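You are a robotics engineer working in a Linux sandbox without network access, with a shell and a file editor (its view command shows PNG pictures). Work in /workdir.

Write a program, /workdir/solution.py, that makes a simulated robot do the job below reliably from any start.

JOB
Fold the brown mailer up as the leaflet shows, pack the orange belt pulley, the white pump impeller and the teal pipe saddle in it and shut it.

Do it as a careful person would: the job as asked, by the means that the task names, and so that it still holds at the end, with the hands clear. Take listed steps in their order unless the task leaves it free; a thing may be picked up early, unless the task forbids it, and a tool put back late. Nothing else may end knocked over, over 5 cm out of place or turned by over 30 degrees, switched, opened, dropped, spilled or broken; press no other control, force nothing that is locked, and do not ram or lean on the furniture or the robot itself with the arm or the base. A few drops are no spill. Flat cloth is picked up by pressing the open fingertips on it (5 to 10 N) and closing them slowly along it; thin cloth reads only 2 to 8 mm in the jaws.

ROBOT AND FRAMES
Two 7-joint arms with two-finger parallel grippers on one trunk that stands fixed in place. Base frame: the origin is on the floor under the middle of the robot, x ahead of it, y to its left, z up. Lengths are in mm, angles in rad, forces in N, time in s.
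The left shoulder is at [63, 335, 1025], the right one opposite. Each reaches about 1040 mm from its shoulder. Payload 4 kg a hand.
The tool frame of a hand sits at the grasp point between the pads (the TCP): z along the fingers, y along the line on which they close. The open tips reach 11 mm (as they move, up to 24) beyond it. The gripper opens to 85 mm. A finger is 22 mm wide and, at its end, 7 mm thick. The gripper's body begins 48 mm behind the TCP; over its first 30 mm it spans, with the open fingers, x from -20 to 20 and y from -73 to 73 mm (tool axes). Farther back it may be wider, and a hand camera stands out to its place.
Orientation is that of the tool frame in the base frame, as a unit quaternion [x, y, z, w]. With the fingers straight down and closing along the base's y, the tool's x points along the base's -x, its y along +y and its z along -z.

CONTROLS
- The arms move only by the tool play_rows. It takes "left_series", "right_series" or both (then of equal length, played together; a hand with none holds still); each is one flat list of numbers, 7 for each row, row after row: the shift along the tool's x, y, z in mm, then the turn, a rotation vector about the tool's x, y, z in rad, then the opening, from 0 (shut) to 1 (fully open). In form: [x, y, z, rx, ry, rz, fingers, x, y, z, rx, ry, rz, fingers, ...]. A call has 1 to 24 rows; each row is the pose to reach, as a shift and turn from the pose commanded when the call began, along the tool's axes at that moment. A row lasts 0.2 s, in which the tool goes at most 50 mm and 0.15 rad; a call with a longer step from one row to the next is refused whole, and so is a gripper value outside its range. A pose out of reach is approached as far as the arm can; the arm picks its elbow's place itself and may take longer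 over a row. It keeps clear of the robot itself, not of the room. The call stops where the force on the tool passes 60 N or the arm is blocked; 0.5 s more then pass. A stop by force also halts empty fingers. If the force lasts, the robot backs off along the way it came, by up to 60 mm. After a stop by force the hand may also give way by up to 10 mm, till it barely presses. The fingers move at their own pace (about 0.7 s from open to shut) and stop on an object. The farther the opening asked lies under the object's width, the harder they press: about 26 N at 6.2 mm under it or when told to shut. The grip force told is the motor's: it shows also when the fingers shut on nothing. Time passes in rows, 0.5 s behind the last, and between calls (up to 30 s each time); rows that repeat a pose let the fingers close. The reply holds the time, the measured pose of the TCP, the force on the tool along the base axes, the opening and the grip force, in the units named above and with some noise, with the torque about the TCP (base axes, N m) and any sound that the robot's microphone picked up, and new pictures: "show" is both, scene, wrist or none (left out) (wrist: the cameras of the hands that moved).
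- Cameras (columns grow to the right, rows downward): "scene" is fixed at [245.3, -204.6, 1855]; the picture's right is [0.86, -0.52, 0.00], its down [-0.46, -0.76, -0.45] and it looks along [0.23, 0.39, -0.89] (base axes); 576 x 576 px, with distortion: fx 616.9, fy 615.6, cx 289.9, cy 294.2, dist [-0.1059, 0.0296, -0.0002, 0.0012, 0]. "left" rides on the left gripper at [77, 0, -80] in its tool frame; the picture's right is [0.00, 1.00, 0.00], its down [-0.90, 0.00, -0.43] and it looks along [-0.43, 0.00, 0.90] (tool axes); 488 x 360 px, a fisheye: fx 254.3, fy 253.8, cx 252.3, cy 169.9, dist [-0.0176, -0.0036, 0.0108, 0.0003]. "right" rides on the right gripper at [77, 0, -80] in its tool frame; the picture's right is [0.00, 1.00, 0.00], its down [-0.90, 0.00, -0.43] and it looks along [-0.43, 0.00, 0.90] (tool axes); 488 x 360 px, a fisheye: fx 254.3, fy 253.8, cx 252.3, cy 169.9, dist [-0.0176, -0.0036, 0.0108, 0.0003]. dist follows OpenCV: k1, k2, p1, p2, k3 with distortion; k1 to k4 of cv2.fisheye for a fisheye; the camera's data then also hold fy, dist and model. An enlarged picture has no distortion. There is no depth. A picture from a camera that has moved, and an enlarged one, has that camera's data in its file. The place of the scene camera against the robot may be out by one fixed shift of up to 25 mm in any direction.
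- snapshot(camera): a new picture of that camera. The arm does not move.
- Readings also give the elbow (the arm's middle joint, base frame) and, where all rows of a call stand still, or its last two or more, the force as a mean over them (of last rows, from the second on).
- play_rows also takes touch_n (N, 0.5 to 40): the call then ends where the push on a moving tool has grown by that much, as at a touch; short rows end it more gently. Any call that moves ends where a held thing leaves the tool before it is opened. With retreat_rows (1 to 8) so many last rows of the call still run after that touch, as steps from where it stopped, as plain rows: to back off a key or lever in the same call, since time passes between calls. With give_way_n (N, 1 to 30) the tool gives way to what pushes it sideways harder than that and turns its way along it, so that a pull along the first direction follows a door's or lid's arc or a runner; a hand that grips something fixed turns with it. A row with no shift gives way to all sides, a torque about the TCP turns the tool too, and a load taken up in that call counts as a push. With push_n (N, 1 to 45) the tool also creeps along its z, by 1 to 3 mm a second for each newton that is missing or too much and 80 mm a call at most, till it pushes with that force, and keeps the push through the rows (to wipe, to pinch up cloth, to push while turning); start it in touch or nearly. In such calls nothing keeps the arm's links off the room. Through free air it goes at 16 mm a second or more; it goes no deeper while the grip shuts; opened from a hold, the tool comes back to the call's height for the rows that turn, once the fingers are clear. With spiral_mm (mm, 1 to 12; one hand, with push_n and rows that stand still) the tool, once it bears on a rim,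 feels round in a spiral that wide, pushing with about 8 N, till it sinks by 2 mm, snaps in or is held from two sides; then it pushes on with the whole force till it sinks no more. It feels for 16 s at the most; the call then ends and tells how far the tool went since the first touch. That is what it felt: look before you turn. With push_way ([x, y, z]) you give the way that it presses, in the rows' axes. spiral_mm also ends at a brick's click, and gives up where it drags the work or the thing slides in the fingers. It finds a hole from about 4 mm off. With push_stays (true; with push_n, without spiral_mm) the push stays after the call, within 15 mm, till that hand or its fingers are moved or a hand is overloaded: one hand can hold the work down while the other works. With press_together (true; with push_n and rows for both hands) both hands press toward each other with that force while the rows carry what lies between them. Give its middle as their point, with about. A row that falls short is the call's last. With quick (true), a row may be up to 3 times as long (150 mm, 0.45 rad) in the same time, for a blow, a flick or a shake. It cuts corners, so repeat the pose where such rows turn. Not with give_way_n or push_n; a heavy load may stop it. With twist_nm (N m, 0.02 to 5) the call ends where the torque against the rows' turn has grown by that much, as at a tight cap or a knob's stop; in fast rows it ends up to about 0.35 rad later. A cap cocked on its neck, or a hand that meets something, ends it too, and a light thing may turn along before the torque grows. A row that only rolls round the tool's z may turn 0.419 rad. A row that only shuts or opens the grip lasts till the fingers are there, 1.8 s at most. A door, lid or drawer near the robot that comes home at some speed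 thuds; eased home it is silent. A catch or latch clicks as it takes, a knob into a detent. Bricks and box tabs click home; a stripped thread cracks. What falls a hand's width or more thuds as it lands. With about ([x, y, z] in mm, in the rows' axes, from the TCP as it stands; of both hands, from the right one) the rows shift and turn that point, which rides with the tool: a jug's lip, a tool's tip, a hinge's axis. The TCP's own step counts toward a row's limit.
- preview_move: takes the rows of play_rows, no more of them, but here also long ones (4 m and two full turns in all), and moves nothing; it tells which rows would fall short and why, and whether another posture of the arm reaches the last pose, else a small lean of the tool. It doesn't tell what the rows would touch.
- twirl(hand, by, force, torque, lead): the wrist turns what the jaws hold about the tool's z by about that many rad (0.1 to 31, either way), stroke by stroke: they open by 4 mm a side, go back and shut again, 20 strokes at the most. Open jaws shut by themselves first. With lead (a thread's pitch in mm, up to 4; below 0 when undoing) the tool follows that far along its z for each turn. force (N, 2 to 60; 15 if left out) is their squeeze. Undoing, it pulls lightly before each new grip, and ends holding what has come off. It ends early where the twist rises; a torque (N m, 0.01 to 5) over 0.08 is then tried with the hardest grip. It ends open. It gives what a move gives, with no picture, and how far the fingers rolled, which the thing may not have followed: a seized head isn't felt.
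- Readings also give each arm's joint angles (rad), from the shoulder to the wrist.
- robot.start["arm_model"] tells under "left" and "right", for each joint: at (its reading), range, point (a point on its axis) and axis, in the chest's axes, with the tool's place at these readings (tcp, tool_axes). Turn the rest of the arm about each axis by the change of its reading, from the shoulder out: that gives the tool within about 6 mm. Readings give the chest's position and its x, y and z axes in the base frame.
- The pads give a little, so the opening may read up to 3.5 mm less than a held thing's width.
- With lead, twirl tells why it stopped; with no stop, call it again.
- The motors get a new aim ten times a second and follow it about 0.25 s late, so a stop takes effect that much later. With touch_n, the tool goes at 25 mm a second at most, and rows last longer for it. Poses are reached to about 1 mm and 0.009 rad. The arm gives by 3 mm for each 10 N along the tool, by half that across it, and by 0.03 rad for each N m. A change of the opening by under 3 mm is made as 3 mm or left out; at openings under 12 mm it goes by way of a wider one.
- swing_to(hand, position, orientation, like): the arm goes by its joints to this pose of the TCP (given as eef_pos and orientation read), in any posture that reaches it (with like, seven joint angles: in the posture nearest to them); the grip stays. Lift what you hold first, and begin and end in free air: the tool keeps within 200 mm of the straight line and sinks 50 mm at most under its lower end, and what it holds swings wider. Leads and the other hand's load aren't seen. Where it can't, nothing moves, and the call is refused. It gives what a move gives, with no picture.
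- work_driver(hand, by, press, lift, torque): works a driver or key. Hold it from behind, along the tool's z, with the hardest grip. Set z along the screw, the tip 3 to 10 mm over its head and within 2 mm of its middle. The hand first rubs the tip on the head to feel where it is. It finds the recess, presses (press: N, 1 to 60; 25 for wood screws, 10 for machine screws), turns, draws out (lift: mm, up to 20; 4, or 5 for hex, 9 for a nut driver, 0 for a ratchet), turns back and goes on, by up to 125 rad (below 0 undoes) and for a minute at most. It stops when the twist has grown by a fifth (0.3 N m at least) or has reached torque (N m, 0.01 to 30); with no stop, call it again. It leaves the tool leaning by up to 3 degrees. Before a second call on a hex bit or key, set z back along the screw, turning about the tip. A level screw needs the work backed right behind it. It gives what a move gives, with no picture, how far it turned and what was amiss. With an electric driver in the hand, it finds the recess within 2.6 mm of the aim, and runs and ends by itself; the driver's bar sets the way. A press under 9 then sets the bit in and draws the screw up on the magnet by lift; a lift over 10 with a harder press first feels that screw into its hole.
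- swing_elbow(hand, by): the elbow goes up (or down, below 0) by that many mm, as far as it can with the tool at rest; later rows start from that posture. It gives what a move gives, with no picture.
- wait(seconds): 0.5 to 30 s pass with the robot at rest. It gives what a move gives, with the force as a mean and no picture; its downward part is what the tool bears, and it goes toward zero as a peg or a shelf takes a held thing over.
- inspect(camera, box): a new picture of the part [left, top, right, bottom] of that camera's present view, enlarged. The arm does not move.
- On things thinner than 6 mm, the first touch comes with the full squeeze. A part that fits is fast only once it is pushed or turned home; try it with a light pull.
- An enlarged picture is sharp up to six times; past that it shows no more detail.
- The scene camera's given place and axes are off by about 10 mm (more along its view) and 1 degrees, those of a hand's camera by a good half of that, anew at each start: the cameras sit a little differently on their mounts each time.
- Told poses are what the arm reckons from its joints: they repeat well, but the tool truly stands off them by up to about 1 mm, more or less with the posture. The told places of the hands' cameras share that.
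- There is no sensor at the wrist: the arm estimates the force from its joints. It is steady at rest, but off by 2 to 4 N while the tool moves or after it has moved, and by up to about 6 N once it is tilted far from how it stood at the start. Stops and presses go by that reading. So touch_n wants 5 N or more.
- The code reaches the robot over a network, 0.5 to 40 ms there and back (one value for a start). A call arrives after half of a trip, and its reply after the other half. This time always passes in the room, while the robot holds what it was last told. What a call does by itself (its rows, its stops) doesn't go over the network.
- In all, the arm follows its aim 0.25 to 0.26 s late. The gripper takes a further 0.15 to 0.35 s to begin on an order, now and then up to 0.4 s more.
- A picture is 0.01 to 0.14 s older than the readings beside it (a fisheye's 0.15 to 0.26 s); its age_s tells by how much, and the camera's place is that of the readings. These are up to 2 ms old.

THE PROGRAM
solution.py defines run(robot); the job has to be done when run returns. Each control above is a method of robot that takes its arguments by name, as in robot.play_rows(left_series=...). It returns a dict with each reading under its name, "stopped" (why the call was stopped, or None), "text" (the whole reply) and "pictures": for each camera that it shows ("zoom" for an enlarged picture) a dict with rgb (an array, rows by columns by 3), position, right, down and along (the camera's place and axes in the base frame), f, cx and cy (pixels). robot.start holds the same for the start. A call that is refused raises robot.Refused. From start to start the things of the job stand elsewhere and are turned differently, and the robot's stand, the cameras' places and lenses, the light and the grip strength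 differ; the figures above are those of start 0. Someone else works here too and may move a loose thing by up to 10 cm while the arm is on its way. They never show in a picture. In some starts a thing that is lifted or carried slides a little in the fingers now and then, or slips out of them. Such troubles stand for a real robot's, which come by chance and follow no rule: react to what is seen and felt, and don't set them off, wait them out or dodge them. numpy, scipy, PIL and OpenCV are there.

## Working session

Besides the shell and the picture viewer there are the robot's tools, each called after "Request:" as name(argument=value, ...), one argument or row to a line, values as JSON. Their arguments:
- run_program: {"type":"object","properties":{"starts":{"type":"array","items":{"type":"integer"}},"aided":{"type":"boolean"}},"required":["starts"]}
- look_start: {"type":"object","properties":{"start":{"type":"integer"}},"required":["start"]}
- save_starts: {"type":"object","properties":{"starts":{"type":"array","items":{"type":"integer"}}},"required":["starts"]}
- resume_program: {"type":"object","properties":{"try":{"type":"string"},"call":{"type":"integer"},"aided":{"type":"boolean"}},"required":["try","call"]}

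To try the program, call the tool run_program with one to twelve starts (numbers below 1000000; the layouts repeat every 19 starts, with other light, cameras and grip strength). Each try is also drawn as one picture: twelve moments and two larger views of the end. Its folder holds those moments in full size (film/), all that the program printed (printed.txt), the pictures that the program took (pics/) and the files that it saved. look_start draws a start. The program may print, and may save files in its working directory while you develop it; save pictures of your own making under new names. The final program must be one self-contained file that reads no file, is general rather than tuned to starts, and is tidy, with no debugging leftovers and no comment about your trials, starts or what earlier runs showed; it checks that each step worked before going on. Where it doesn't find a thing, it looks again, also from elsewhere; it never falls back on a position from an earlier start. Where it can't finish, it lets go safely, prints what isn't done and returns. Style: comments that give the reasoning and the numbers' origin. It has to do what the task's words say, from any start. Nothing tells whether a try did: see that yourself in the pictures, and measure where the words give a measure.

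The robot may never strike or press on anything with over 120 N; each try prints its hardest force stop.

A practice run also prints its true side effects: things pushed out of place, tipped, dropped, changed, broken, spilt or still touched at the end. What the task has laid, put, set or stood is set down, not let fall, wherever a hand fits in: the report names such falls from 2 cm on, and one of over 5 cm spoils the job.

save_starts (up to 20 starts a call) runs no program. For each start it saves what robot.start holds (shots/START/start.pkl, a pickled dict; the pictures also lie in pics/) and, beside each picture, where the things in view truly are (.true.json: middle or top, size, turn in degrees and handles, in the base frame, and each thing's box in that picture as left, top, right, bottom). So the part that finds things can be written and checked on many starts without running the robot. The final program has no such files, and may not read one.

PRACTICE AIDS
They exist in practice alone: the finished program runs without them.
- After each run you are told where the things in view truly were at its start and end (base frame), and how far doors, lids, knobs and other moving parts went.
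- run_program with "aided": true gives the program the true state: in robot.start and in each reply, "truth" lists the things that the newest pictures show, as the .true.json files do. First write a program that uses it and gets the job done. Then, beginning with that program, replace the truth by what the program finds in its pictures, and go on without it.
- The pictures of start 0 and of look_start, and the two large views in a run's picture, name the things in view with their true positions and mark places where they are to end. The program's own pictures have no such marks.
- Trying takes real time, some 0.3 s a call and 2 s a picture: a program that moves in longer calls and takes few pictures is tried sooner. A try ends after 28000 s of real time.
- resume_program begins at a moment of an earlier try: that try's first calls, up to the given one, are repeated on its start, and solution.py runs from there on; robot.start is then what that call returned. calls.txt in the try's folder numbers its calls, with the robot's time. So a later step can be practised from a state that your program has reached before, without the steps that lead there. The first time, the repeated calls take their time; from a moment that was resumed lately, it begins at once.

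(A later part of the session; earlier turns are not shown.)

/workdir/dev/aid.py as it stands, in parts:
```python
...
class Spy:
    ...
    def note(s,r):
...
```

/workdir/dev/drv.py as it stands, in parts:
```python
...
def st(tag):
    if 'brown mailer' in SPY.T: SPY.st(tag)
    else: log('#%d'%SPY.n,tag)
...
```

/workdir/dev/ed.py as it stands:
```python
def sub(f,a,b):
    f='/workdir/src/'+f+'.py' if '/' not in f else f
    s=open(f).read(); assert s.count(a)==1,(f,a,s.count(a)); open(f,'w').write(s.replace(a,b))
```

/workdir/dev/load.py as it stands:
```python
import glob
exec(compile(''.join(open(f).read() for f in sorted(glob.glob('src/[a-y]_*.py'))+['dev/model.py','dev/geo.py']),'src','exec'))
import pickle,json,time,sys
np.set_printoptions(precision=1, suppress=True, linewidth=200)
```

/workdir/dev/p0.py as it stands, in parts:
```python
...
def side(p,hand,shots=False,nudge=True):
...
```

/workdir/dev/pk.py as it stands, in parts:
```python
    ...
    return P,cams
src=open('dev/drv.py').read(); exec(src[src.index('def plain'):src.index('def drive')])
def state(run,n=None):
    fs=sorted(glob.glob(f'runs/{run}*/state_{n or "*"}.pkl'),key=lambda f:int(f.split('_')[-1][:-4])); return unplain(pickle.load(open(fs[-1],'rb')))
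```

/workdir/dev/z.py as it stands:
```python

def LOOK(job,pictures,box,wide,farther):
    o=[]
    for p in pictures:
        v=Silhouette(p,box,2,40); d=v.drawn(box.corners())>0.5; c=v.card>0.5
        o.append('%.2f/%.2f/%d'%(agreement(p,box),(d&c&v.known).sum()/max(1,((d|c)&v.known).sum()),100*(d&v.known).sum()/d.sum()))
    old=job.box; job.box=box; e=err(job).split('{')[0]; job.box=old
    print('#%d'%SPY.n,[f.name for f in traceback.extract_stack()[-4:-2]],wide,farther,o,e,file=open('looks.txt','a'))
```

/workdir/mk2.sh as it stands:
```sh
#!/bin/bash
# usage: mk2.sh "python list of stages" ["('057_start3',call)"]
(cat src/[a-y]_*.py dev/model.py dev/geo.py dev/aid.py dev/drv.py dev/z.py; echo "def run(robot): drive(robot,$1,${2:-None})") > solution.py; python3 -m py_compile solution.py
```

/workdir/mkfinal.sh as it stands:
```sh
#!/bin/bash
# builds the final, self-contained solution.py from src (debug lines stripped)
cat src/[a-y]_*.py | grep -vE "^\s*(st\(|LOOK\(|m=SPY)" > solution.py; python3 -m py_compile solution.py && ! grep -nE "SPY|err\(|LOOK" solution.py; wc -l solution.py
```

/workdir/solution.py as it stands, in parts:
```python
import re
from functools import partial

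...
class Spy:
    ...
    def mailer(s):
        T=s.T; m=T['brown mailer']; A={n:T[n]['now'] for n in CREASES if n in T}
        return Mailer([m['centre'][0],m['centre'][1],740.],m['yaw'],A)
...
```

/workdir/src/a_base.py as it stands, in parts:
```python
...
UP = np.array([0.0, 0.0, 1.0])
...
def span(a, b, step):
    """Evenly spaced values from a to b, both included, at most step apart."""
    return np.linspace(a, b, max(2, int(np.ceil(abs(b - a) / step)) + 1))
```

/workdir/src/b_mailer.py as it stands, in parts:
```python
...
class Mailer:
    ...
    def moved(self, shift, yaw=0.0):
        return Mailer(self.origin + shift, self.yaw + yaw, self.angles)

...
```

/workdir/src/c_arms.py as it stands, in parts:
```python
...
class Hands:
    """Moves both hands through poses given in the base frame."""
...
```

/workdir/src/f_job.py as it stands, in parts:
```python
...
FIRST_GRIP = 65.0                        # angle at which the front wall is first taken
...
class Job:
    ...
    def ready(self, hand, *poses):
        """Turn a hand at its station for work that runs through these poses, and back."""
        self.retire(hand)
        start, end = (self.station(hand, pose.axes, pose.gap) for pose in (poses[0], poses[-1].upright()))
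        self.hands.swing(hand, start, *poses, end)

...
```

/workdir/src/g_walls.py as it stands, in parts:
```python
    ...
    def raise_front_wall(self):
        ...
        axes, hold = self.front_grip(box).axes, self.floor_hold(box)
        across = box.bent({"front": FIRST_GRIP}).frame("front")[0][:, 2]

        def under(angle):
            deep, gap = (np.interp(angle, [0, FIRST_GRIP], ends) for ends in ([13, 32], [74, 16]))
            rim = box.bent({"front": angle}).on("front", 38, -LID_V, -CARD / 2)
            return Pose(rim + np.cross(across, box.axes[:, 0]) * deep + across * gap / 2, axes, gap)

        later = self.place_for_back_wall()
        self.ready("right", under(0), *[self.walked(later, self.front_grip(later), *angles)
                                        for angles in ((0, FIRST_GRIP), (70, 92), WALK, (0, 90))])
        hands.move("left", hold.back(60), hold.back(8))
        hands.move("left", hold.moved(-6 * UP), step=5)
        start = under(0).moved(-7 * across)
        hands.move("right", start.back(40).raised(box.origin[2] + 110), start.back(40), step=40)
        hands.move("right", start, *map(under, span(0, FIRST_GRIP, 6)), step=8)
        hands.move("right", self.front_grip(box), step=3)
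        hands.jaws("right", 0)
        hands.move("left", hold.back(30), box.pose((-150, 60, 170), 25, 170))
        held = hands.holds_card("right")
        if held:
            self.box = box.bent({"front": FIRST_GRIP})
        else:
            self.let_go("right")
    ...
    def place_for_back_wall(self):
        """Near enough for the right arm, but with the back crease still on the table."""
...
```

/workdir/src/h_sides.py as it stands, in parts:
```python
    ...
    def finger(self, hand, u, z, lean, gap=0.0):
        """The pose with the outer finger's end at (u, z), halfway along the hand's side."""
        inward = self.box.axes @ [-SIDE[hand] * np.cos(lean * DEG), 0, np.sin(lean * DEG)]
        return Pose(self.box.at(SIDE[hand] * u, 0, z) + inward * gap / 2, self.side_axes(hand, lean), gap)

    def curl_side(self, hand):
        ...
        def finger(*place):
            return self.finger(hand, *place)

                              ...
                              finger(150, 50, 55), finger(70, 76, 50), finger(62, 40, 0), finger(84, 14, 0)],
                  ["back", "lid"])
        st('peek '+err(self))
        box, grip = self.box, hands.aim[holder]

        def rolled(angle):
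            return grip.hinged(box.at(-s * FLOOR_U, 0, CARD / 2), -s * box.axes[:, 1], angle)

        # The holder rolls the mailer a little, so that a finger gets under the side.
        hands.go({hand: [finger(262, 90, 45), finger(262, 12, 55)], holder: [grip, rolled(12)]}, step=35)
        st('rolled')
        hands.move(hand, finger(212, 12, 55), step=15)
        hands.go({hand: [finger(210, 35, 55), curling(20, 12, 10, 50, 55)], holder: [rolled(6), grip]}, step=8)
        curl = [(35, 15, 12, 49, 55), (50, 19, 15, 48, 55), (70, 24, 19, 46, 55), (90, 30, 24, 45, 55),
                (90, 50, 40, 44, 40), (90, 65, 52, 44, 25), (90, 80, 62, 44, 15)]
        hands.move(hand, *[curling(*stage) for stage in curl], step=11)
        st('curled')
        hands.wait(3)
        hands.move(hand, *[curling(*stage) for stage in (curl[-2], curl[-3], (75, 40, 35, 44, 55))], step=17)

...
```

```bash
cd /workdir && grep -h "rolled" runs/079_start10[0127]/log.txt | sed -E 's/ d\[[-0-9,]*\]//g; s/ (rfe|rbe|lfe|lbe|lid|tuck)[=~][-0-9]+//g; s/\| hh.*//' | cut -c1-200; head -9 runs/079_start101/looks.txt | cut -c1-110;  python3 - <<'E'
import pickle,numpy as np
for r in (101,110):
    D=pickle.load(open(f'runs/079_start{r}/pics.pkl','rb'))
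    for d in D:
        t=d['truth']
        if 41<d['n']<106: print(r,d['n'],t['brown mailer']['centre'],t['brown mailer']['yaw'],t['front']['now'])
E
sed -n '42,85p' runs/079_start101/calls.txt | cut -c1-60 | awk '{printf "%s | ",$0}'
```

```text
#153 rolled | front=89 back=87 lo=12 | [449, 231, 760] -91 12 | R[263,2,18] f[1,-1,18] g0 L[-55,-52,49] f[1,3,2] g3 
#189 rolled | front=90 back=89 ro=90 rt=94 ri=86 | [449, 231, 760] -91 12 | R[93,-12,46] f[-2,1,-1] g10 L[-263,0,12] f[1,5,3] g0 
#187 rolled | front=90 back=86 lo=12 | [450, 164, 760] -89 12 | R[266,-3,11] f[-3,-3,0] g0 L[-56,-50,48] f[-4,4,1] g3 
#223 rolled | front=90 back=89 ro=90 rt=94 ri=86 | [450, 160, 759] -90 12 | R[92,-12,44] f[-2,0,-1] g10 L[-264,-3,12] f[-2,1,3] g0 
#153 rolled | front=89 back=85 lo=11 | [447, 161, 759] -91 11 | R[264,3,12] f[-1,-1,-1] g0 L[-55,-52,49] f[0,4,1] g3 
#189 rolled | front=90 back=89 ro=90 rt=94 ri=86 | [446, 157, 759] -90 11 | R[92,-14,45] f[1,-2,0] g10 L[-264,1,12] f[-1,4,1] g0 
#161 rolled | front=89 back=86 lo=12 | [446, 160, 760] -90 12 | R[263,-1,11] f[1,-1,0] g0 L[-56,-51,48] f[0,3,2] g3 
#197 rolled | front=90 back=89 ro=90 rt=94 ri=86 | [446, 159, 760] -90 12 | R[93,-16,46] f[-1,0,2] g10 L[-264,-3,12] f[-1,2,2] g0 
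#52 ['take_front_wall', 'bring_to_edge'] False 0 ['0.98/0.98/84', '0.97/0.97/83'] err [1.1, 0.0, -0.7] 0.5 
#60 ['take_front_wall', 'bring_to_edge'] False 0 ['0.98/0.98/84', '0.97/0.97/83'] err [1.1, 0.4, -0.7] 0.2 
#75 ['take_front_wall', 'raise_front_wall'] False 0 ['0.98/0.98/75'] err [0.8, 0.0, -0.7] -0.0 
#86 ['take_front_wall', 'bring_to_edge'] False 0 ['0.98/0.98/82', '0.97/0.97/81'] err [0.3, 0.4, -0.7] 0.3 
#93 ['take_front_wall', 'bring_to_edge'] False 0 ['0.98/0.98/82', '0.97/0.97/81'] err [1.1, 0.7, -0.7] 0.4 
#105 ['take_front_wall', 'raise_front_wall'] False 0 ['0.98/0.98/77'] err [1.4, -0.1, -0.7] 0.1 
#121 ['overbend_back_wall', 'peek'] False 0 ['0.98/0.98/97'] err [0.7, 0.1, -0.7] -0.2 
#134 ['fold_ears', 'peek'] False 0 ['0.97/0.97/96'] err [0.8, 0.2, -0.7] -0.0 
#147 ['fold_ears', 'until_folded'] False 0 ['0.97/0.97/96'] err [1.2, 0.4, -0.7] -0.1 
101 50 [447.0, 66.0, 741.0] -102.0 0.0
101 52 [447.0, 66.0, 741.0] -102.0 0.0
101 58 [412.0, 155.0, 742.0] -92.0 0.0
101 60 [412.0, 155.0, 742.0] -92.0 0.0
101 75 [437.0, 151.0, 742.0] -89.0 27.2
101 84 [437.0, 151.0, 742.0] -89.0 27.2
101 86 [437.0, 151.0, 742.0] -89.0 27.2
101 91 [412.0, 159.0, 742.0] -91.0 27.2
101 93 [412.0, 159.0, 742.0] -91.0 27.2
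101 105 [414.0, 158.0, 742.0] -90.0 64.0
110 50 [479.0, 160.0, 741.0] -87.0 0.0
110 52 [479.0, 160.0, 741.0] -87.0 0.0
110 57 [414.0, 163.0, 742.0] -90.0 0.0
110 59 [414.0, 163.0, 742.0] -90.0 0.0
110 74 [438.0, 158.0, 742.0] -86.0 28.2
110 83 [438.0, 158.0, 742.0] -86.0 28.2
110 85 [438.0, 158.0, 742.0] -86.0 28.2
110 90 [412.0, 163.0, 742.0] -90.0 28.2
110 92 [412.0, 163.0, 742.0] -90.0 28.2
110 104 [414.0, 162.0, 742.0] -89.0 64.3
42 97.1 s play_rows | 43 98.5 s swing_to | 44 100.0 s play_rows | 45 102.9 s play_rows | 46 104.3 s swing_to | 47 105.0 s play_rows | 48 108.1 s play_rows | 49 109.1 s wait | 50 109.1 s snapshot | 51 110.2 s wait | 52 110.2 s snapshot | 53 112.7 s play_rows | 54 118.0 s play_rows | 55 119.4 s play_rows | 56 121.1 s play_rows | 57 122.1 s wait | 58 122.1 s snapshot | 59 123.2 s wait | 60 123.2 s snapshot | 61 126.6 s play_rows | 62 130.8 s swing_to | 63 132.1 s play_rows | 64 134.4 s play_rows | 65 135.6 s play_rows | 66 139.2 s play_rows | 67 143.3 s play_rows | 68 144.4 s play_rows | 69 145.7 s play_rows | 70 148.0 s play_rows | 71 150.6 s play_rows | 72 151.9 s play_rows | 73 154.6 s play_rows | 74 155.6 s wait | 75 155.6 s snapshot | 76 157.2 s play_rows | 77 161.8 s swing_to | 78 163.2 s play_rows | 79 165.1 s play_rows | 80 166.5 s swing_to | 81 167.2 s play_rows | 82 170.1 s play_rows | 83 171.1 s wait | 84 171.1 s snapshot | 85 172.3 s wait | 
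```

```bash
cd /workdir && cat >> dev/z.py <<'E'
def TRACE(on,every=3):
    """split moves into short calls and log each"""
    if not on: Hands.go=_go; return
    def go(self,ways,step=30.0,**o):
        if step>12 or 'touch_n' in o: r=_go(self,ways,step,**o); st('go'); return r
        n=max(map(len,ways.values()))
        for i in range(0,n,every):
            r=_go(self,{h:w[min(i,len(w)-1):i+every] for h,w in ways.items()},step,**o); SPY.note(SPY.snapshot(camera='scene')); st('  %d/%d'%(i+every,n))
        return r
    Hands.go=go
_go=Hands.go
E
./mk2.sh "['bring_to_edge',lambda j:TRACE(1,2),'raise_front_wall']" "('079_start101',41)"
```

```text
(no output)
```

Request:
resume_program(
  try="079_start101",
  call=41,
  aided=true,
)

```text
start 101: the program ran to its end; ended at 161 s after 49 calls; force stops 0; side effects: none; picture: runs/080_start101/film.png
truly, at the start (base frame, mm): brown mailer middle [447.0, 66.0, 741.0], turned -102.0 degrees; orange belt pulley middle [626.0, -198.0, 752.0], turned 135.0 degrees; brown mailer inside top [451.0, 65.0, 743.0], turned -102.0 degrees; white pump impeller middle [576.0, -248.0, 752.0], turned 135.0 degrees; teal pipe saddle middle [527.0, -296.0, 752.0], turned 135.0 degrees; brown mailer left back ear middle [551.0, 154.0, 741.0], turned to 0.0 degrees (shut 90.0, open 0.0); brown mailer back wall middle [531.0, 48.0, 741.0], turned to -0.0 degrees (shut 90.0, open 0.0); brown mailer left outer wall middle [471.0, 185.0, 741.0], turned to -0.0 degrees (shut 90.0, open 0.0); brown mailer left lid wing middle [633.0, 131.0, 741.0], turned to 0.0 degrees (shut 90.0, open 0.0); brown mailer left wall top middle [479.0, 222.0, 741.0], turned to -0.0 degrees (shut 90.0, open 0.0); grey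 order tray middle [576.0, -248.0, 744.0], turned 135.0 degrees; brown mailer lid middle [613.0, 31.0, 741.0], turned to -0.0 degrees (shut 90.0, open 0.0); brown mailer left inner wall middle [486.0, 258.0, 741.0], turned to -0.0 degrees (shut 90.0, open 0.0); brown mailer left front ear middle [386.0, 188.0, 741.0], turned to -0.0 degrees (shut 90.0, open 0.0); brown mailer front wall middle [363.0, 83.0, 741.0], turned to 0.0 degrees (shut 90.0, open 0.0); brown mailer right back ear middle [507.0, -57.0, 741.0], turned to 0.0 degrees (shut 90.0, open 0.0)
truly, at the end (base frame, mm): brown mailer middle [439.0, 151.0, 742.0], turned -89.0 degrees; orange belt pulley middle [626.0, -198.0, 752.0], turned 135.0 degrees; brown mailer inside top [443.0, 151.0, 743.0], turned -89.0 degrees; white pump impeller middle [576.0, -248.0, 752.0], turned 135.0 degrees; teal pipe saddle middle [527.0, -296.0, 752.0], turned 135.0 degrees; brown mailer left wall top middle [436.0, 310.0, 742.0], turned to -0.1 degrees (shut 90.0, open 0.0); brown mailer left inner wall middle [435.0, 347.0, 742.0], turned to -0.0 degrees (shut 90.0, open 0.0); brown mailer left outer wall middle [437.0, 273.0, 742.0], turned to 0.0 degrees (shut 90.0, open 0.0); brown mailer left back ear middle [521.0, 260.0, 742.0], turned to 0.3 degrees (shut 90.0, open 0.0); brown mailer left front ear middle [356.0, 257.0, 755.0], turned to 0.0 degrees (shut 90.0, open 0.0); brown mailer left lid wing middle [606.0, 256.0, 742.0], turned to 0.0 degrees (shut 90.0, open 0.0); brown mailer back wall middle [525.0, 152.0, 742.0], turned to -0.0 degrees (shut 90.0, open 0.0); brown mailer front wall middle [357.0, 149.0, 756.0], turned to 25.5 degrees (shut 90.0, open 0.0); brown mailer lid middle [608.0,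 154.0, 742.0], turned to 0.4 degrees (shut 90.0, open 0.0); brown mailer tuck flap middle [688.0, 155.0, 742.0], turned to 0.0 degrees (shut 90.0, open 0.0); brown mailer right back ear middle [525.0, 44.0, 742.0], turned to 0.4 degrees (shut 90.0, open 0.0)
truly, parts that move: brown mailer left back ear turns from 90 (shut) to 0 (open) degrees: 0 at the start, 0 to 0.3 on the way, 0.3 at the end; brown mailer back wall turns from 90 (shut) to 0 (open) degrees: -0 at the start, -0 to 1.4 on the way, -0 at the end; brown mailer left outer wall turns from 90 (shut) to 0 (open) degrees: -0 at the start, -0 to 0.1 on the way, 0 at the end; brown mailer left lid wing turns from 90 (shut) to 0 (open) degrees: 0 at the start, 0 to 0 on the way, 0 at the end; brown mailer left wall top turns from 90 (shut) to 0 (open) degrees: -0 at the start, -0.1 to -0 on the way, -0.1 at the end; brown mailer lid turns from 90 (shut) to 0 (open) degrees: -0 at the start, -0.1 to 0.4 on the way, 0.4 at the end; brown mailer left inner wall turns from 90 (shut) to 0 (open) degrees: -0 at the start, -0 to -0 on the way, -0 at the end; brown mailer left front ear turns from 90 (shut) to 0 (open) degrees: -0 at the start, -0 to -0 on the way, 0 at the end
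```

```bash
cd /workdir && sed -E 's/\| hh.*//' runs/080_start101/log.txt | cut -c1-200; python3 -c "
exec(open('dev/pk.py').read())
for s in (100,101,102,106,107,109,110,111,112,113): print(s,state('079_start%d'%s,41)['edge'],end='; ')"
```

```text
#42 == retire right 0s err [1.5, -0.4, -0.7] 0.5 {} |  | [447, 66, 741] -102 0 | R[373,78,290] d[0,0,0] f[0,-1,1] g85 L[0,-1,143] d[-1,-1,0] f[-1,2,0] g0 
#45 == retire left 1s err [1.5, -0.4, -0.7] 0.5 {} |  | [447, 66, 741] -102 0 | R[374,78,289] d[0,0,0] f[0,0,2] g0 L[-371,-79,288] d[0,1,-1] f[-3,0,0] g0 
#61 go |  | [413, 154, 742] -92 0 | R[381,13,289] d[0,0,0] f[-1,1,1] g0 L[-146,116,170] d[0,1,0] f[0,2,1] g0 
#61 == retire right 1s err [0.8, 0.1, -0.7] 0.2 {} |  | [413, 154, 742] -92 0 | R[381,13,289] d[0,0,0] f[-1,1,1] g0 L[-146,116,170] d[0,1,0] f[0,2,1] g0 
#63 go |  | [413, 154, 742] -92 0 | R[343,12,289] d[0,0,0] f[-2,0,0] g74 L[-145,116,170] d[0,1,0] f[0,2,1] g0 
#64 go |  | [413, 154, 742] -92 0 | R[343,11,289] d[0,-1,0] f[-2,0,0] g74 L[-31,12,11] d[-1,1,1] f[-2,3,2] g0 
#66   2/1 |  | [413, 154, 741] -92 0 | R[343,11,289] d[0,-1,0] f[-2,0,-1] g74 L[-29,12,3] d[0,2,7] f[-1,2,17] g0 
#67 go |  | [413, 154, 741] -92 0 | R[52,-103,36] d[0,-1,1] f[-1,-1,-1] g74 L[-29,12,3] d[0,2,7] f[-2,1,18] g0 
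#69   2/13 |  | [413, 154, 741] -92 0 | R[38,-82,4] d[-1,-2,1] f[-1,-1,1] g74 L[-29,12,3] d[0,2,7] f[-2,1,18] g0 
#71   4/13 | front=4 | [414, 154, 741] -92 0 | R[38,-87,12] d[-1,-3,0] f[0,-4,-1] g64 L[-29,12,3] d[0,2,7] f[-1,3,17] g0 
#73   6/13 | front=11 | [416, 154, 742] -91 0 | R[37,-90,19] d[0,-5,-1] f[1,-6,-2] g54 L[-29,12,3] d[0,4,7] f[0,5,15] g0 
#75   8/13 | front=17 | [420, 154, 742] -91 1 | R[38,-93,25] d[0,-7,-1] f[2,-10,-1] g43 L[-29,10,3] d[0,6,7] f[-2,7,14] g0 
#77   10/13 | front=28 | [424, 154, 741] -89 0 | R[34,-93,31] d[-1,-7,-1] f[1,-8,-1] g33 L[-29,8,3] d[0,6,7] f[-2,8,13] g0 
#79   12/13 | front=43 | [427, 153, 741] -88 0 | R[31,-86,36] d[-2,-4,1] f[-1,-5,-1] g22 L[-29,5,3] d[1,6,7] f[-2,7,12] g0 
#81   14/13 | front=50 | [427, 153, 741] -88 0 | R[31,-81,37] d[-2,-3,1] f[-2,-4,-1] g16 L[-29,5,3] d[1,6,7] f[-2,7,12] g0 
#83   2/1 | front=51 | [426, 153, 741] -88 0 | R[31,-81,36] d[-2,0,3] f[-2,1,3] g9 L[-29,6,3] d[1,6,7] f[-1,7,12] g0 
#84 go | front=50 | [426, 153, 741] -88 0 | R[31,-82,36] d[-2,0,2] f[-2,1,3] g9 L[-29,6,3] d[1,6,7] f[-1,7,12] g0 
#85 go | front=50 | [426, 153, 741] -88 0 | R[31,-83,36] d[-2,-1,2] f[-1,0,4] g9 L[-147,58,170] d[0,0,1] f[-4,4,1] g0 
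#86 go | front=27 | [439, 151, 743] -89 2 | R[31,-95,35] d[-1,-1,1] f[-2,-2,0] g30 L[-150,42,170] d[-1,0,1] f[-5,4,1] g0 
#87 go | front=26 | [439, 151, 742] -89 0 | R[65,-142,128] d[-1,-2,1] f[-1,0,0] g30 L[-150,42,170] d[-1,1,1] f[-4,3,1] g0 
#88 go | front=26 | [439, 151, 742] -89 0 | R[376,-32,289] d[-1,0,0] f[0,0,0] g30 L[-150,42,170] d[-1,0,1] f[-4,3,2] g0 
#88 == let_go right 3s err [-2.7, -25.8, -0.7] -2.8 {'front': -26} | front=26 | [439, 151, 742] -89 0 | R[376,-32,289] d[-1,0,0] f[0,0,0] g30 L[-150,42,170] d[-1,0,1] f[-4,3,2] g0 Traceback (most recent call last):
  File "<string>", line 2, in <module>
    exec(open('dev/pk.py').read())
    ~~~~^^^^^^^^^^^^^^^^^^^^^^^^^^
  File "<string>", line 26, in <module>
  File "<string>", line 28, in <module>
NameError: name 'ALL' is not defined. Did you mean: 'WALL'?
```

```bash
cd /workdir && sed -i "s/src.index('def drive')/src.index('DEPTH=')/" dev/pk.py && python3 - <<'E'
exec(open('/workdir/dev/ed.py').read())
sub('g_walls','''        def under(angle):
            deep, gap = (np.interp(angle, [0, FIRST_GRIP], ends) for ends in ([13, 32], [74, 16]))
            rim''','''        def under(angle, deep, gap):
            rim''')
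sub('g_walls','''        later = self.place_for_back_wall()
        self.ready("right", under(0),''','''        # The finger draws out a little as it lifts, so that friction helps and does not jam the rim.
        lifting = [under(*stage) for stage in np.linspace((0, 22, 82), (FIRST_GRIP, 16, 22), 12)]
        later = self.place_for_back_wall()
        self.ready("right", lifting[0],''')
sub('g_walls','hold.moved(-6 * UP)','hold.moved(-8 * UP)')
sub('g_walls','start = under(0).moved','start = lifting[0].moved')
sub('g_walls','start, *map(under, span(0, FIRST_GRIP, 6)), step=8)','start, *lifting, under(FIRST_GRIP, 32, 16), step=8)')
sub('h_sides','''        # The holder rolls the mailer a little, so that a finger gets under the side.
        hands.go({hand: [finger(262, 90, 45), finger(262, 12, 55)], holder: [grip, rolled(12)]}, step=35)
''','''        # The holder rolls the mailer a little, so that a finger gets under the side. At this lean
        # the knuckle stays 30 mm over the table, clear of the parts.
        hands.go({hand: [finger(262, 90, 45), finger(258, 20, 50)], holder: [grip, rolled(12)]}, step=35)
''')
sub('h_sides','finger(212, 12, 55), step=15','finger(214, 20, 50), step=15')
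E
./mk2.sh "['bring_to_edge',lambda j:TRACE(1,2),'raise_front_wall']" "('079_start101',41)"
```

```text
(no output)
```

Request:
resume_program(
  try="079_start101",
  call=41,
  aided=true,
)

```text
start 101: the program ran to its end; ended at 156 s after 46 calls; force stops 0; side effects: parcel front is still touched; picture: runs/081_start101/film.png
truly, at the start (base frame, mm): brown mailer middle [447.0, 66.0, 741.0], turned -102.0 degrees; orange belt pulley middle [626.0, -198.0, 752.0], turned 135.0 degrees; brown mailer inside top [451.0, 65.0, 743.0], turned -102.0 degrees; white pump impeller middle [576.0, -248.0, 752.0], turned 135.0 degrees; teal pipe saddle middle [527.0, -296.0, 752.0], turned 135.0 degrees; brown mailer left back ear middle [551.0, 154.0, 741.0], turned to 0.0 degrees (shut 90.0, open 0.0); brown mailer back wall middle [531.0, 48.0, 741.0], turned to -0.0 degrees (shut 90.0, open 0.0); brown mailer left outer wall middle [471.0, 185.0, 741.0], turned to -0.0 degrees (shut 90.0, open 0.0); brown mailer left lid wing middle [633.0, 131.0, 741.0], turned to 0.0 degrees (shut 90.0, open 0.0); brown mailer left wall top middle [479.0, 222.0, 741.0], turned to -0.0 degrees (shut 90.0, open 0.0); grey order tray middle [576.0, -248.0, 744.0], turned 135.0 degrees; brown mailer lid middle [613.0, 31.0, 741.0], turned to -0.0 degrees (shut 90.0, open 0.0); brown mailer left inner wall middle [486.0, 258.0, 741.0], turned to -0.0 degrees (shut 90.0, open 0.0); brown mailer left front ear middle [386.0, 188.0, 741.0], turned to -0.0 degrees (shut 90.0, open 0.0); brown mailer front wall middle [363.0, 83.0, 741.0], turned to 0.0 degrees (shut 90.0, open 0.0); brown mailer right back ear middle [507.0, -57.0, 741.0], turned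 to 0.0 degrees (shut 90.0, open 0.0)
truly, at the end (base frame, mm): brown mailer middle [414.0, 153.0, 741.0], turned -91.0 degrees; orange belt pulley middle [626.0, -198.0, 752.0], turned 135.0 degrees; brown mailer inside top [418.0, 152.0, 743.0], turned -91.0 degrees; white pump impeller middle [576.0, -248.0, 752.0], turned 135.0 degrees; teal pipe saddle middle [527.0, -296.0, 752.0], turned 135.0 degrees; brown mailer front wall middle [348.0, 154.0, 772.0], turned to 64.0 degrees (shut 90.0, open 0.0); brown mailer right front ear middle [346.0, 46.0, 771.0], turned to 0.0 degrees (shut 90.0, open 0.0); brown mailer right outer wall middle [412.0, 30.0, 742.0], turned to 0.1 degrees (shut 90.0, open 0.0); brown mailer right wall top middle [411.0, -7.0, 742.0], turned to -0.0 degrees (shut 90.0, open 0.0); brown mailer left front ear middle [351.0, 262.0, 771.0], turned to 0.0 degrees (shut 90.0, open 0.0); brown mailer back wall middle [500.0, 150.0, 741.0], turned to -0.0 degrees (shut 90.0, open 0.0); brown mailer right inner wall middle [410.0, -44.0, 742.0], turned to -0.0 degrees (shut 90.0, open 0.0); brown mailer right back ear middle [496.0, 43.0, 742.0], turned to 0.2 degrees (shut 90.0, open 0.0); brown mailer left outer wall middle [417.0, 275.0, 742.0], turned to 0.0 degrees (shut 90.0, open 0.0); brown mailer left back ear middle [501.0, 258.0, 742.0], turned to 0.1 degrees (shut 90.0, open 0.0); brown mailer left wall top middle [418.0, 312.0, 742.0], turned to -0.0 degrees (shut 90.0, open 0.0)
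truly, parts that move: brown mailer left back ear turns from 90 (shut) to 0 (open) degrees: 0 at the start, 0 to 0.1 on the way, 0.1 at the end; brown mailer back wall turns from 90 (shut) to 0 (open) degrees: -0 at the start, -0 to 0.2 on the way, -0 at the end; brown mailer left outer wall turns from 90 (shut) to 0 (open) degrees: -0 at the start, -0 to -0 on the way, 0 at the end; brown mailer left lid wing turns from 90 (shut) to 0 (open) degrees: 0 at the start, 0 to 0 on the way, 0 at the end; brown mailer left wall top turns from 90 (shut) to 0 (open) degrees: -0 at the start, -0 to -0 on the way, -0 at the end; brown mailer lid turns from 90 (shut) to 0 (open) degrees: -0 at the start, -0 to -0 on the way, -0 at the end; brown mailer left inner wall turns from 90 (shut) to 0 (open) degrees: -0 at the start, -0 to -0 on the way, -0 at the end; brown mailer left front ear turns from 90 (shut) to 0 (open) degrees: -0 at the start, -0 to -0 on the way, 0 at the end
```

```bash
cd /workdir && sed -E 's/\| hh.*//' runs/081_start101/log.txt | tail -13 | cut -c1-200; ./mk2.sh "[('fold_side','right')]" "('079_start100',146)"
```

```text
#64 go |  | [412, 154, 742] -92 0 | R[342,12,290] d[0,0,0] f[-2,0,0] g82 L[-29,12,11] d[2,1,1] f[0,1,1] g0 
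#66   2/1 |  | [412, 154, 741] -92 0 | R[342,12,290] d[0,0,1] f[-2,0,0] g82 L[-29,11,3] d[0,1,9] f[-2,-1,18] g0 
#67 go |  | [412, 154, 741] -92 0 | R[50,-94,28] d[-1,1,0] f[-1,-1,1] g82 L[-29,11,3] d[0,1,9] f[-2,-1,18] g0 
#69   2/14 |  | [412, 154, 741] -92 0 | R[38,-72,-3] d[-1,1,0] f[-1,-1,-1] g82 L[-29,11,3] d[0,1,9] f[-2,-1,18] g0 
#71   4/14 | front=8 | [412, 154, 741] -92 0 | R[39,-78,8] d[0,-1,-1] f[0,-3,-2] g71 L[-29,11,3] d[0,1,9] f[-1,0,18] g0 
#73   6/14 | front=19 | [414, 154, 742] -91 0 | R[38,-81,21] d[0,0,0] f[0,-3,-2] g61 L[-29,12,3] d[1,3,9] f[-1,2,20] g0 
#75   8/14 | front=31 | [415, 154, 741] -91 0 | R[37,-82,32] d[0,-1,-1] f[0,-4,-3] g50 L[-29,11,3] d[1,3,9] f[-1,2,20] g0 
#77   10/14 | front=44 | [415, 154, 741] -91 0 | R[37,-78,41] d[-1,0,-1] f[-1,-4,-2] g39 L[-29,11,3] d[1,3,9] f[-1,3,20] g0 
#79   12/14 | front=56 | [415, 154, 741] -91 0 | R[37,-72,50] d[-1,0,0] f[-1,-4,-1] g28 L[-29,11,3] d[1,3,9] f[-1,3,19] g0 
#81   14/14 | front=62 | [415, 154, 741] -91 0 | R[36,-64,37] d[-2,0,1] f[-1,-4,1] g16 L[-29,11,3] d[1,3,9] f[-1,3,19] g0 
#83   2/1 | front=64 | [415, 153, 741] -91 0 | R[35,-68,35] d[-1,2,2] f[-1,0,1] g3 L[-29,11,3] d[1,4,9] f[-1,3,20] g0 
#84 go | front=64 | [415, 153, 741] -91 0 | R[35,-68,35] d[-1,2,2] f[-3,0,5] g3 L[-29,11,3] d[1,3,9] f[-1,3,18] g0 
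#85 go | front=64 | [415, 153, 741] -91 0 | R[35,-69,35] d[-1,1,2] f[0,-1,5] g3 L[-150,60,171] d[0,1,1] f[-2,1,1] g0 
```

Request:
resume_program(
  try="079_start100",
  call=146,
  aided=true,
)

```text
start 100: the program ran to its end; ended at 409 s after 24 calls; force stops 0; side effects: parcel front is still touched; picture: runs/082_start100/film.png
truly, at the start (base frame, mm): brown mailer middle [444.0, 212.0, 741.0], turned -93.0 degrees; orange belt pulley middle [442.0, -139.0, 752.0], turned -95.0 degrees; brown mailer inside top [448.0, 212.0, 743.0], turned -93.0 degrees; white pump impeller middle [512.0, -146.0, 752.0], turned -95.0 degrees; teal pipe saddle middle [581.0, -152.0, 752.0], turned -95.0 degrees; brown mailer left back ear middle [533.0, 315.0, 741.0], turned to 0.0 degrees (shut 90.0, open 0.0); brown mailer left outer wall middle [449.0, 334.0, 741.0], turned to -0.0 degrees (shut 90.0, open 0.0); brown mailer left wall top middle [451.0, 371.0, 741.0], turned to -0.0 degrees (shut 90.0, open 0.0); brown mailer left lid wing middle [617.0, 306.0, 741.0], turned to 0.0 degrees (shut 90.0, open 0.0); brown mailer back wall middle [529.0, 208.0, 741.0], turned to -0.0 degrees (shut 90.0, open 0.0); brown mailer left inner wall middle [453.0, 408.0, 741.0], turned to -0.0 degrees (shut 90.0, open 0.0); brown mailer lid middle [613.0, 204.0, 741.0], turned to -0.0 degrees (shut 90.0, open 0.0); brown mailer left front ear middle [365.0, 323.0, 741.0], turned to -0.0 degrees (shut 90.0, open 0.0); brown mailer front wall middle [359.0, 216.0, 741.0], turned to 0.0 degrees (shut 90.0, open 0.0); grey order tray middle [512.0, -146.0, 744.0], turned -95.0 degrees; brown mailer tuck flap middle [693.0, 200.0, 741.0], turned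 to -0.0 degrees (shut 90.0, open 0.0)
truly, at the end (base frame, mm): brown mailer middle [449.0, 229.0, 742.0], turned -91.0 degrees; orange belt pulley middle [442.0, -139.0, 752.0], turned -95.0 degrees; brown mailer inside top [453.0, 229.0, 743.0], turned -91.0 degrees; white pump impeller middle [512.0, -146.0, 752.0], turned -95.0 degrees; teal pipe saddle middle [581.0, -152.0, 752.0], turned -95.0 degrees; brown mailer left front ear middle [422.0, 316.0, 775.0], turned to 85.8 degrees (shut 90.0, open 0.0); brown mailer front wall middle [398.0, 229.0, 776.0], turned to 89.4 degrees (shut 90.0, open 0.0); brown mailer right lid wing middle [513.0, 126.0, 858.0], turned to 0.5 degrees (shut 90.0, open 0.0); brown mailer right wall top middle [448.0, 143.0, 810.0], turned to 94.1 degrees (shut 90.0, open 0.0); brown mailer left back ear middle [481.0, 313.0, 775.0], turned to 90.3 degrees (shut 90.0, open 0.0); brown mailer left outer wall middle [451.0, 351.0, 742.0], turned to 0.3 degrees (shut 90.0, open 0.0); brown mailer lid middle [515.0, 227.0, 858.0], turned to -11.0 degrees (shut 90.0, open 0.0); brown mailer right inner wall middle [448.0, 147.0, 776.0], turned to 85.3 degrees (shut 90.0, open 0.0); brown mailer right outer wall middle [448.0, 140.0, 776.0], turned to 89.6 degrees (shut 90.0, open 0.0); brown mailer right front ear middle [419.0, 144.0, 775.0], turned to 89.4 degrees (shut 90.0, open 0.0); brown mailer back wall middle [502.0, 228.0, 776.0], turned to 88.3 degrees (shut 90.0, open 0.0)
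truly, parts that move: brown mailer left back ear turns from 90 (shut) to 0 (open) degrees: 0 at the start, -46.2 to 156.4 on the way, 90.3 at the end; brown mailer left outer wall turns from 90 (shut) to 0 (open) degrees: -0 at the start, -0 to 11.5 on the way, 0.3 at the end; brown mailer left wall top turns from 90 (shut) to 0 (open) degrees: -0 at the start, -0 to -0 on the way, 0 at the end; brown mailer left lid wing turns from 90 (shut) to 0 (open) degrees: 0 at the start, 0 to 1.5 on the way, 1.2 at the end; brown mailer back wall turns from 90 (shut) to 0 (open) degrees: -0 at the start, -0.3 to 153.1 on the way, 88.3 at the end; brown mailer left inner wall turns from 90 (shut) to 0 (open) degrees: -0 at the start, -0 to -0 on the way, -0 at the end; brown mailer lid turns from 90 (shut) to 0 (open) degrees: -0 at the start, -29.1 to 4.4 on the way, -11 at the end; brown mailer left front ear turns from 90 (shut) to 0 (open) degrees: -0 at the start, -0 to 155 on the way, 85.8 at the end
```

```bash
cd /workdir && sed -E 's/ d\[[-0-9,]*\]//g; s/ (rfe|rbe|lfe|lbe|lid|tuck)[=~][-0-9]+//g; s/\| hh.*//' runs/082_start100/log.txt | cut -c1-200
```

```text
#152 peek err [-0.7, 0.6, -0.1] 0.0 {'back': -3, 'lid': 3, 'left front ear': 5} | front=89 back=87 | [450, 229, 742] -91 0 | R[157,11,221] f[0,0,0] g0 L[-48,-53,41] f[1,1,0] g3 
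#153 rolled | front=89 back=87 lo=12 | [450, 231, 760] -91 12 | R[258,1,21] f[0,1,1] g0 L[-55,-52,49] f[1,3,2] g3 
#157 curled | front=89 back=86 ro=89 rt=98 ri=37 | [450, 228, 742] -91 0 | R[43,5,42] f[-2,1,3] g0 L[-49,-53,41] f[2,2,0] g3 
#162 l0 | front=89 back=86 ro=90 rt=94 ri=28 | [450, 229, 742] -91 0 | R[61,1,43] f[0,2,2] g56 L[-48,-53,41] f[-2,2,-1] g3 
#165 shut | front=89 back=86 ro=90 rt=72 ri=109 | [450, 230, 742] -91 0 | R[85,0,17] f[1,1,4] g10 L[-48,-52,42] f[-3,2,0] g3 
   #169 heard: click
#169 pressed | front=89 back~86 ro=90 rt=94 ri=85 | [450, 229, 742] -91 0 | R[81,-5,72] f[3,-3,13] g0 L[-48,-52,41] f[-1,4,-1] g3 
#170 == fold_side right 60s err [-0.8, 1.6, -0.1] 0.0 {'left front ear': 5} | front=89 back=88 ro=90 rt=94 ri=85 | [449, 229, 742] -91 0 | R[83,-3,131] f[-2,-1,-1] g0 L[-48,-52,41] f[0,3,1] g3 
```

```bash
cd /workdir && python3 - <<'E'
exec(open('/workdir/dev/ed.py').read())
sub('a_base','import re\n','''"""Fold a roll-end mailer from its flat blank, pack three parts in it and shut it.

The program keeps a model of the mailer: its place and the angle of every crease. The hands'
cameras bring it up to date before each fold, by fitting its silhouette to the card that they see,
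and every pose of a hand is worked out from it. The scene camera is not used, as its place is known
too roughly for 3 mm card. Card springs back by nearly half, so each crease is bent well past its
final angle, while the other hand holds the mailer.

Lengths are in mm, and angles in degrees unless they are a joint's.
"""
import re
''')
E
./mkfinal.sh; awk 'length>112{print FILENAME": "FNR": "length}' solution.py | wc -l; awk 'length>118{print FNR": "$0}' solution.py; python3 -m pyflakes solution.py 2>&1 | head
```

```text
1624 solution.py
6
python3.13: No module named pyflakes
```

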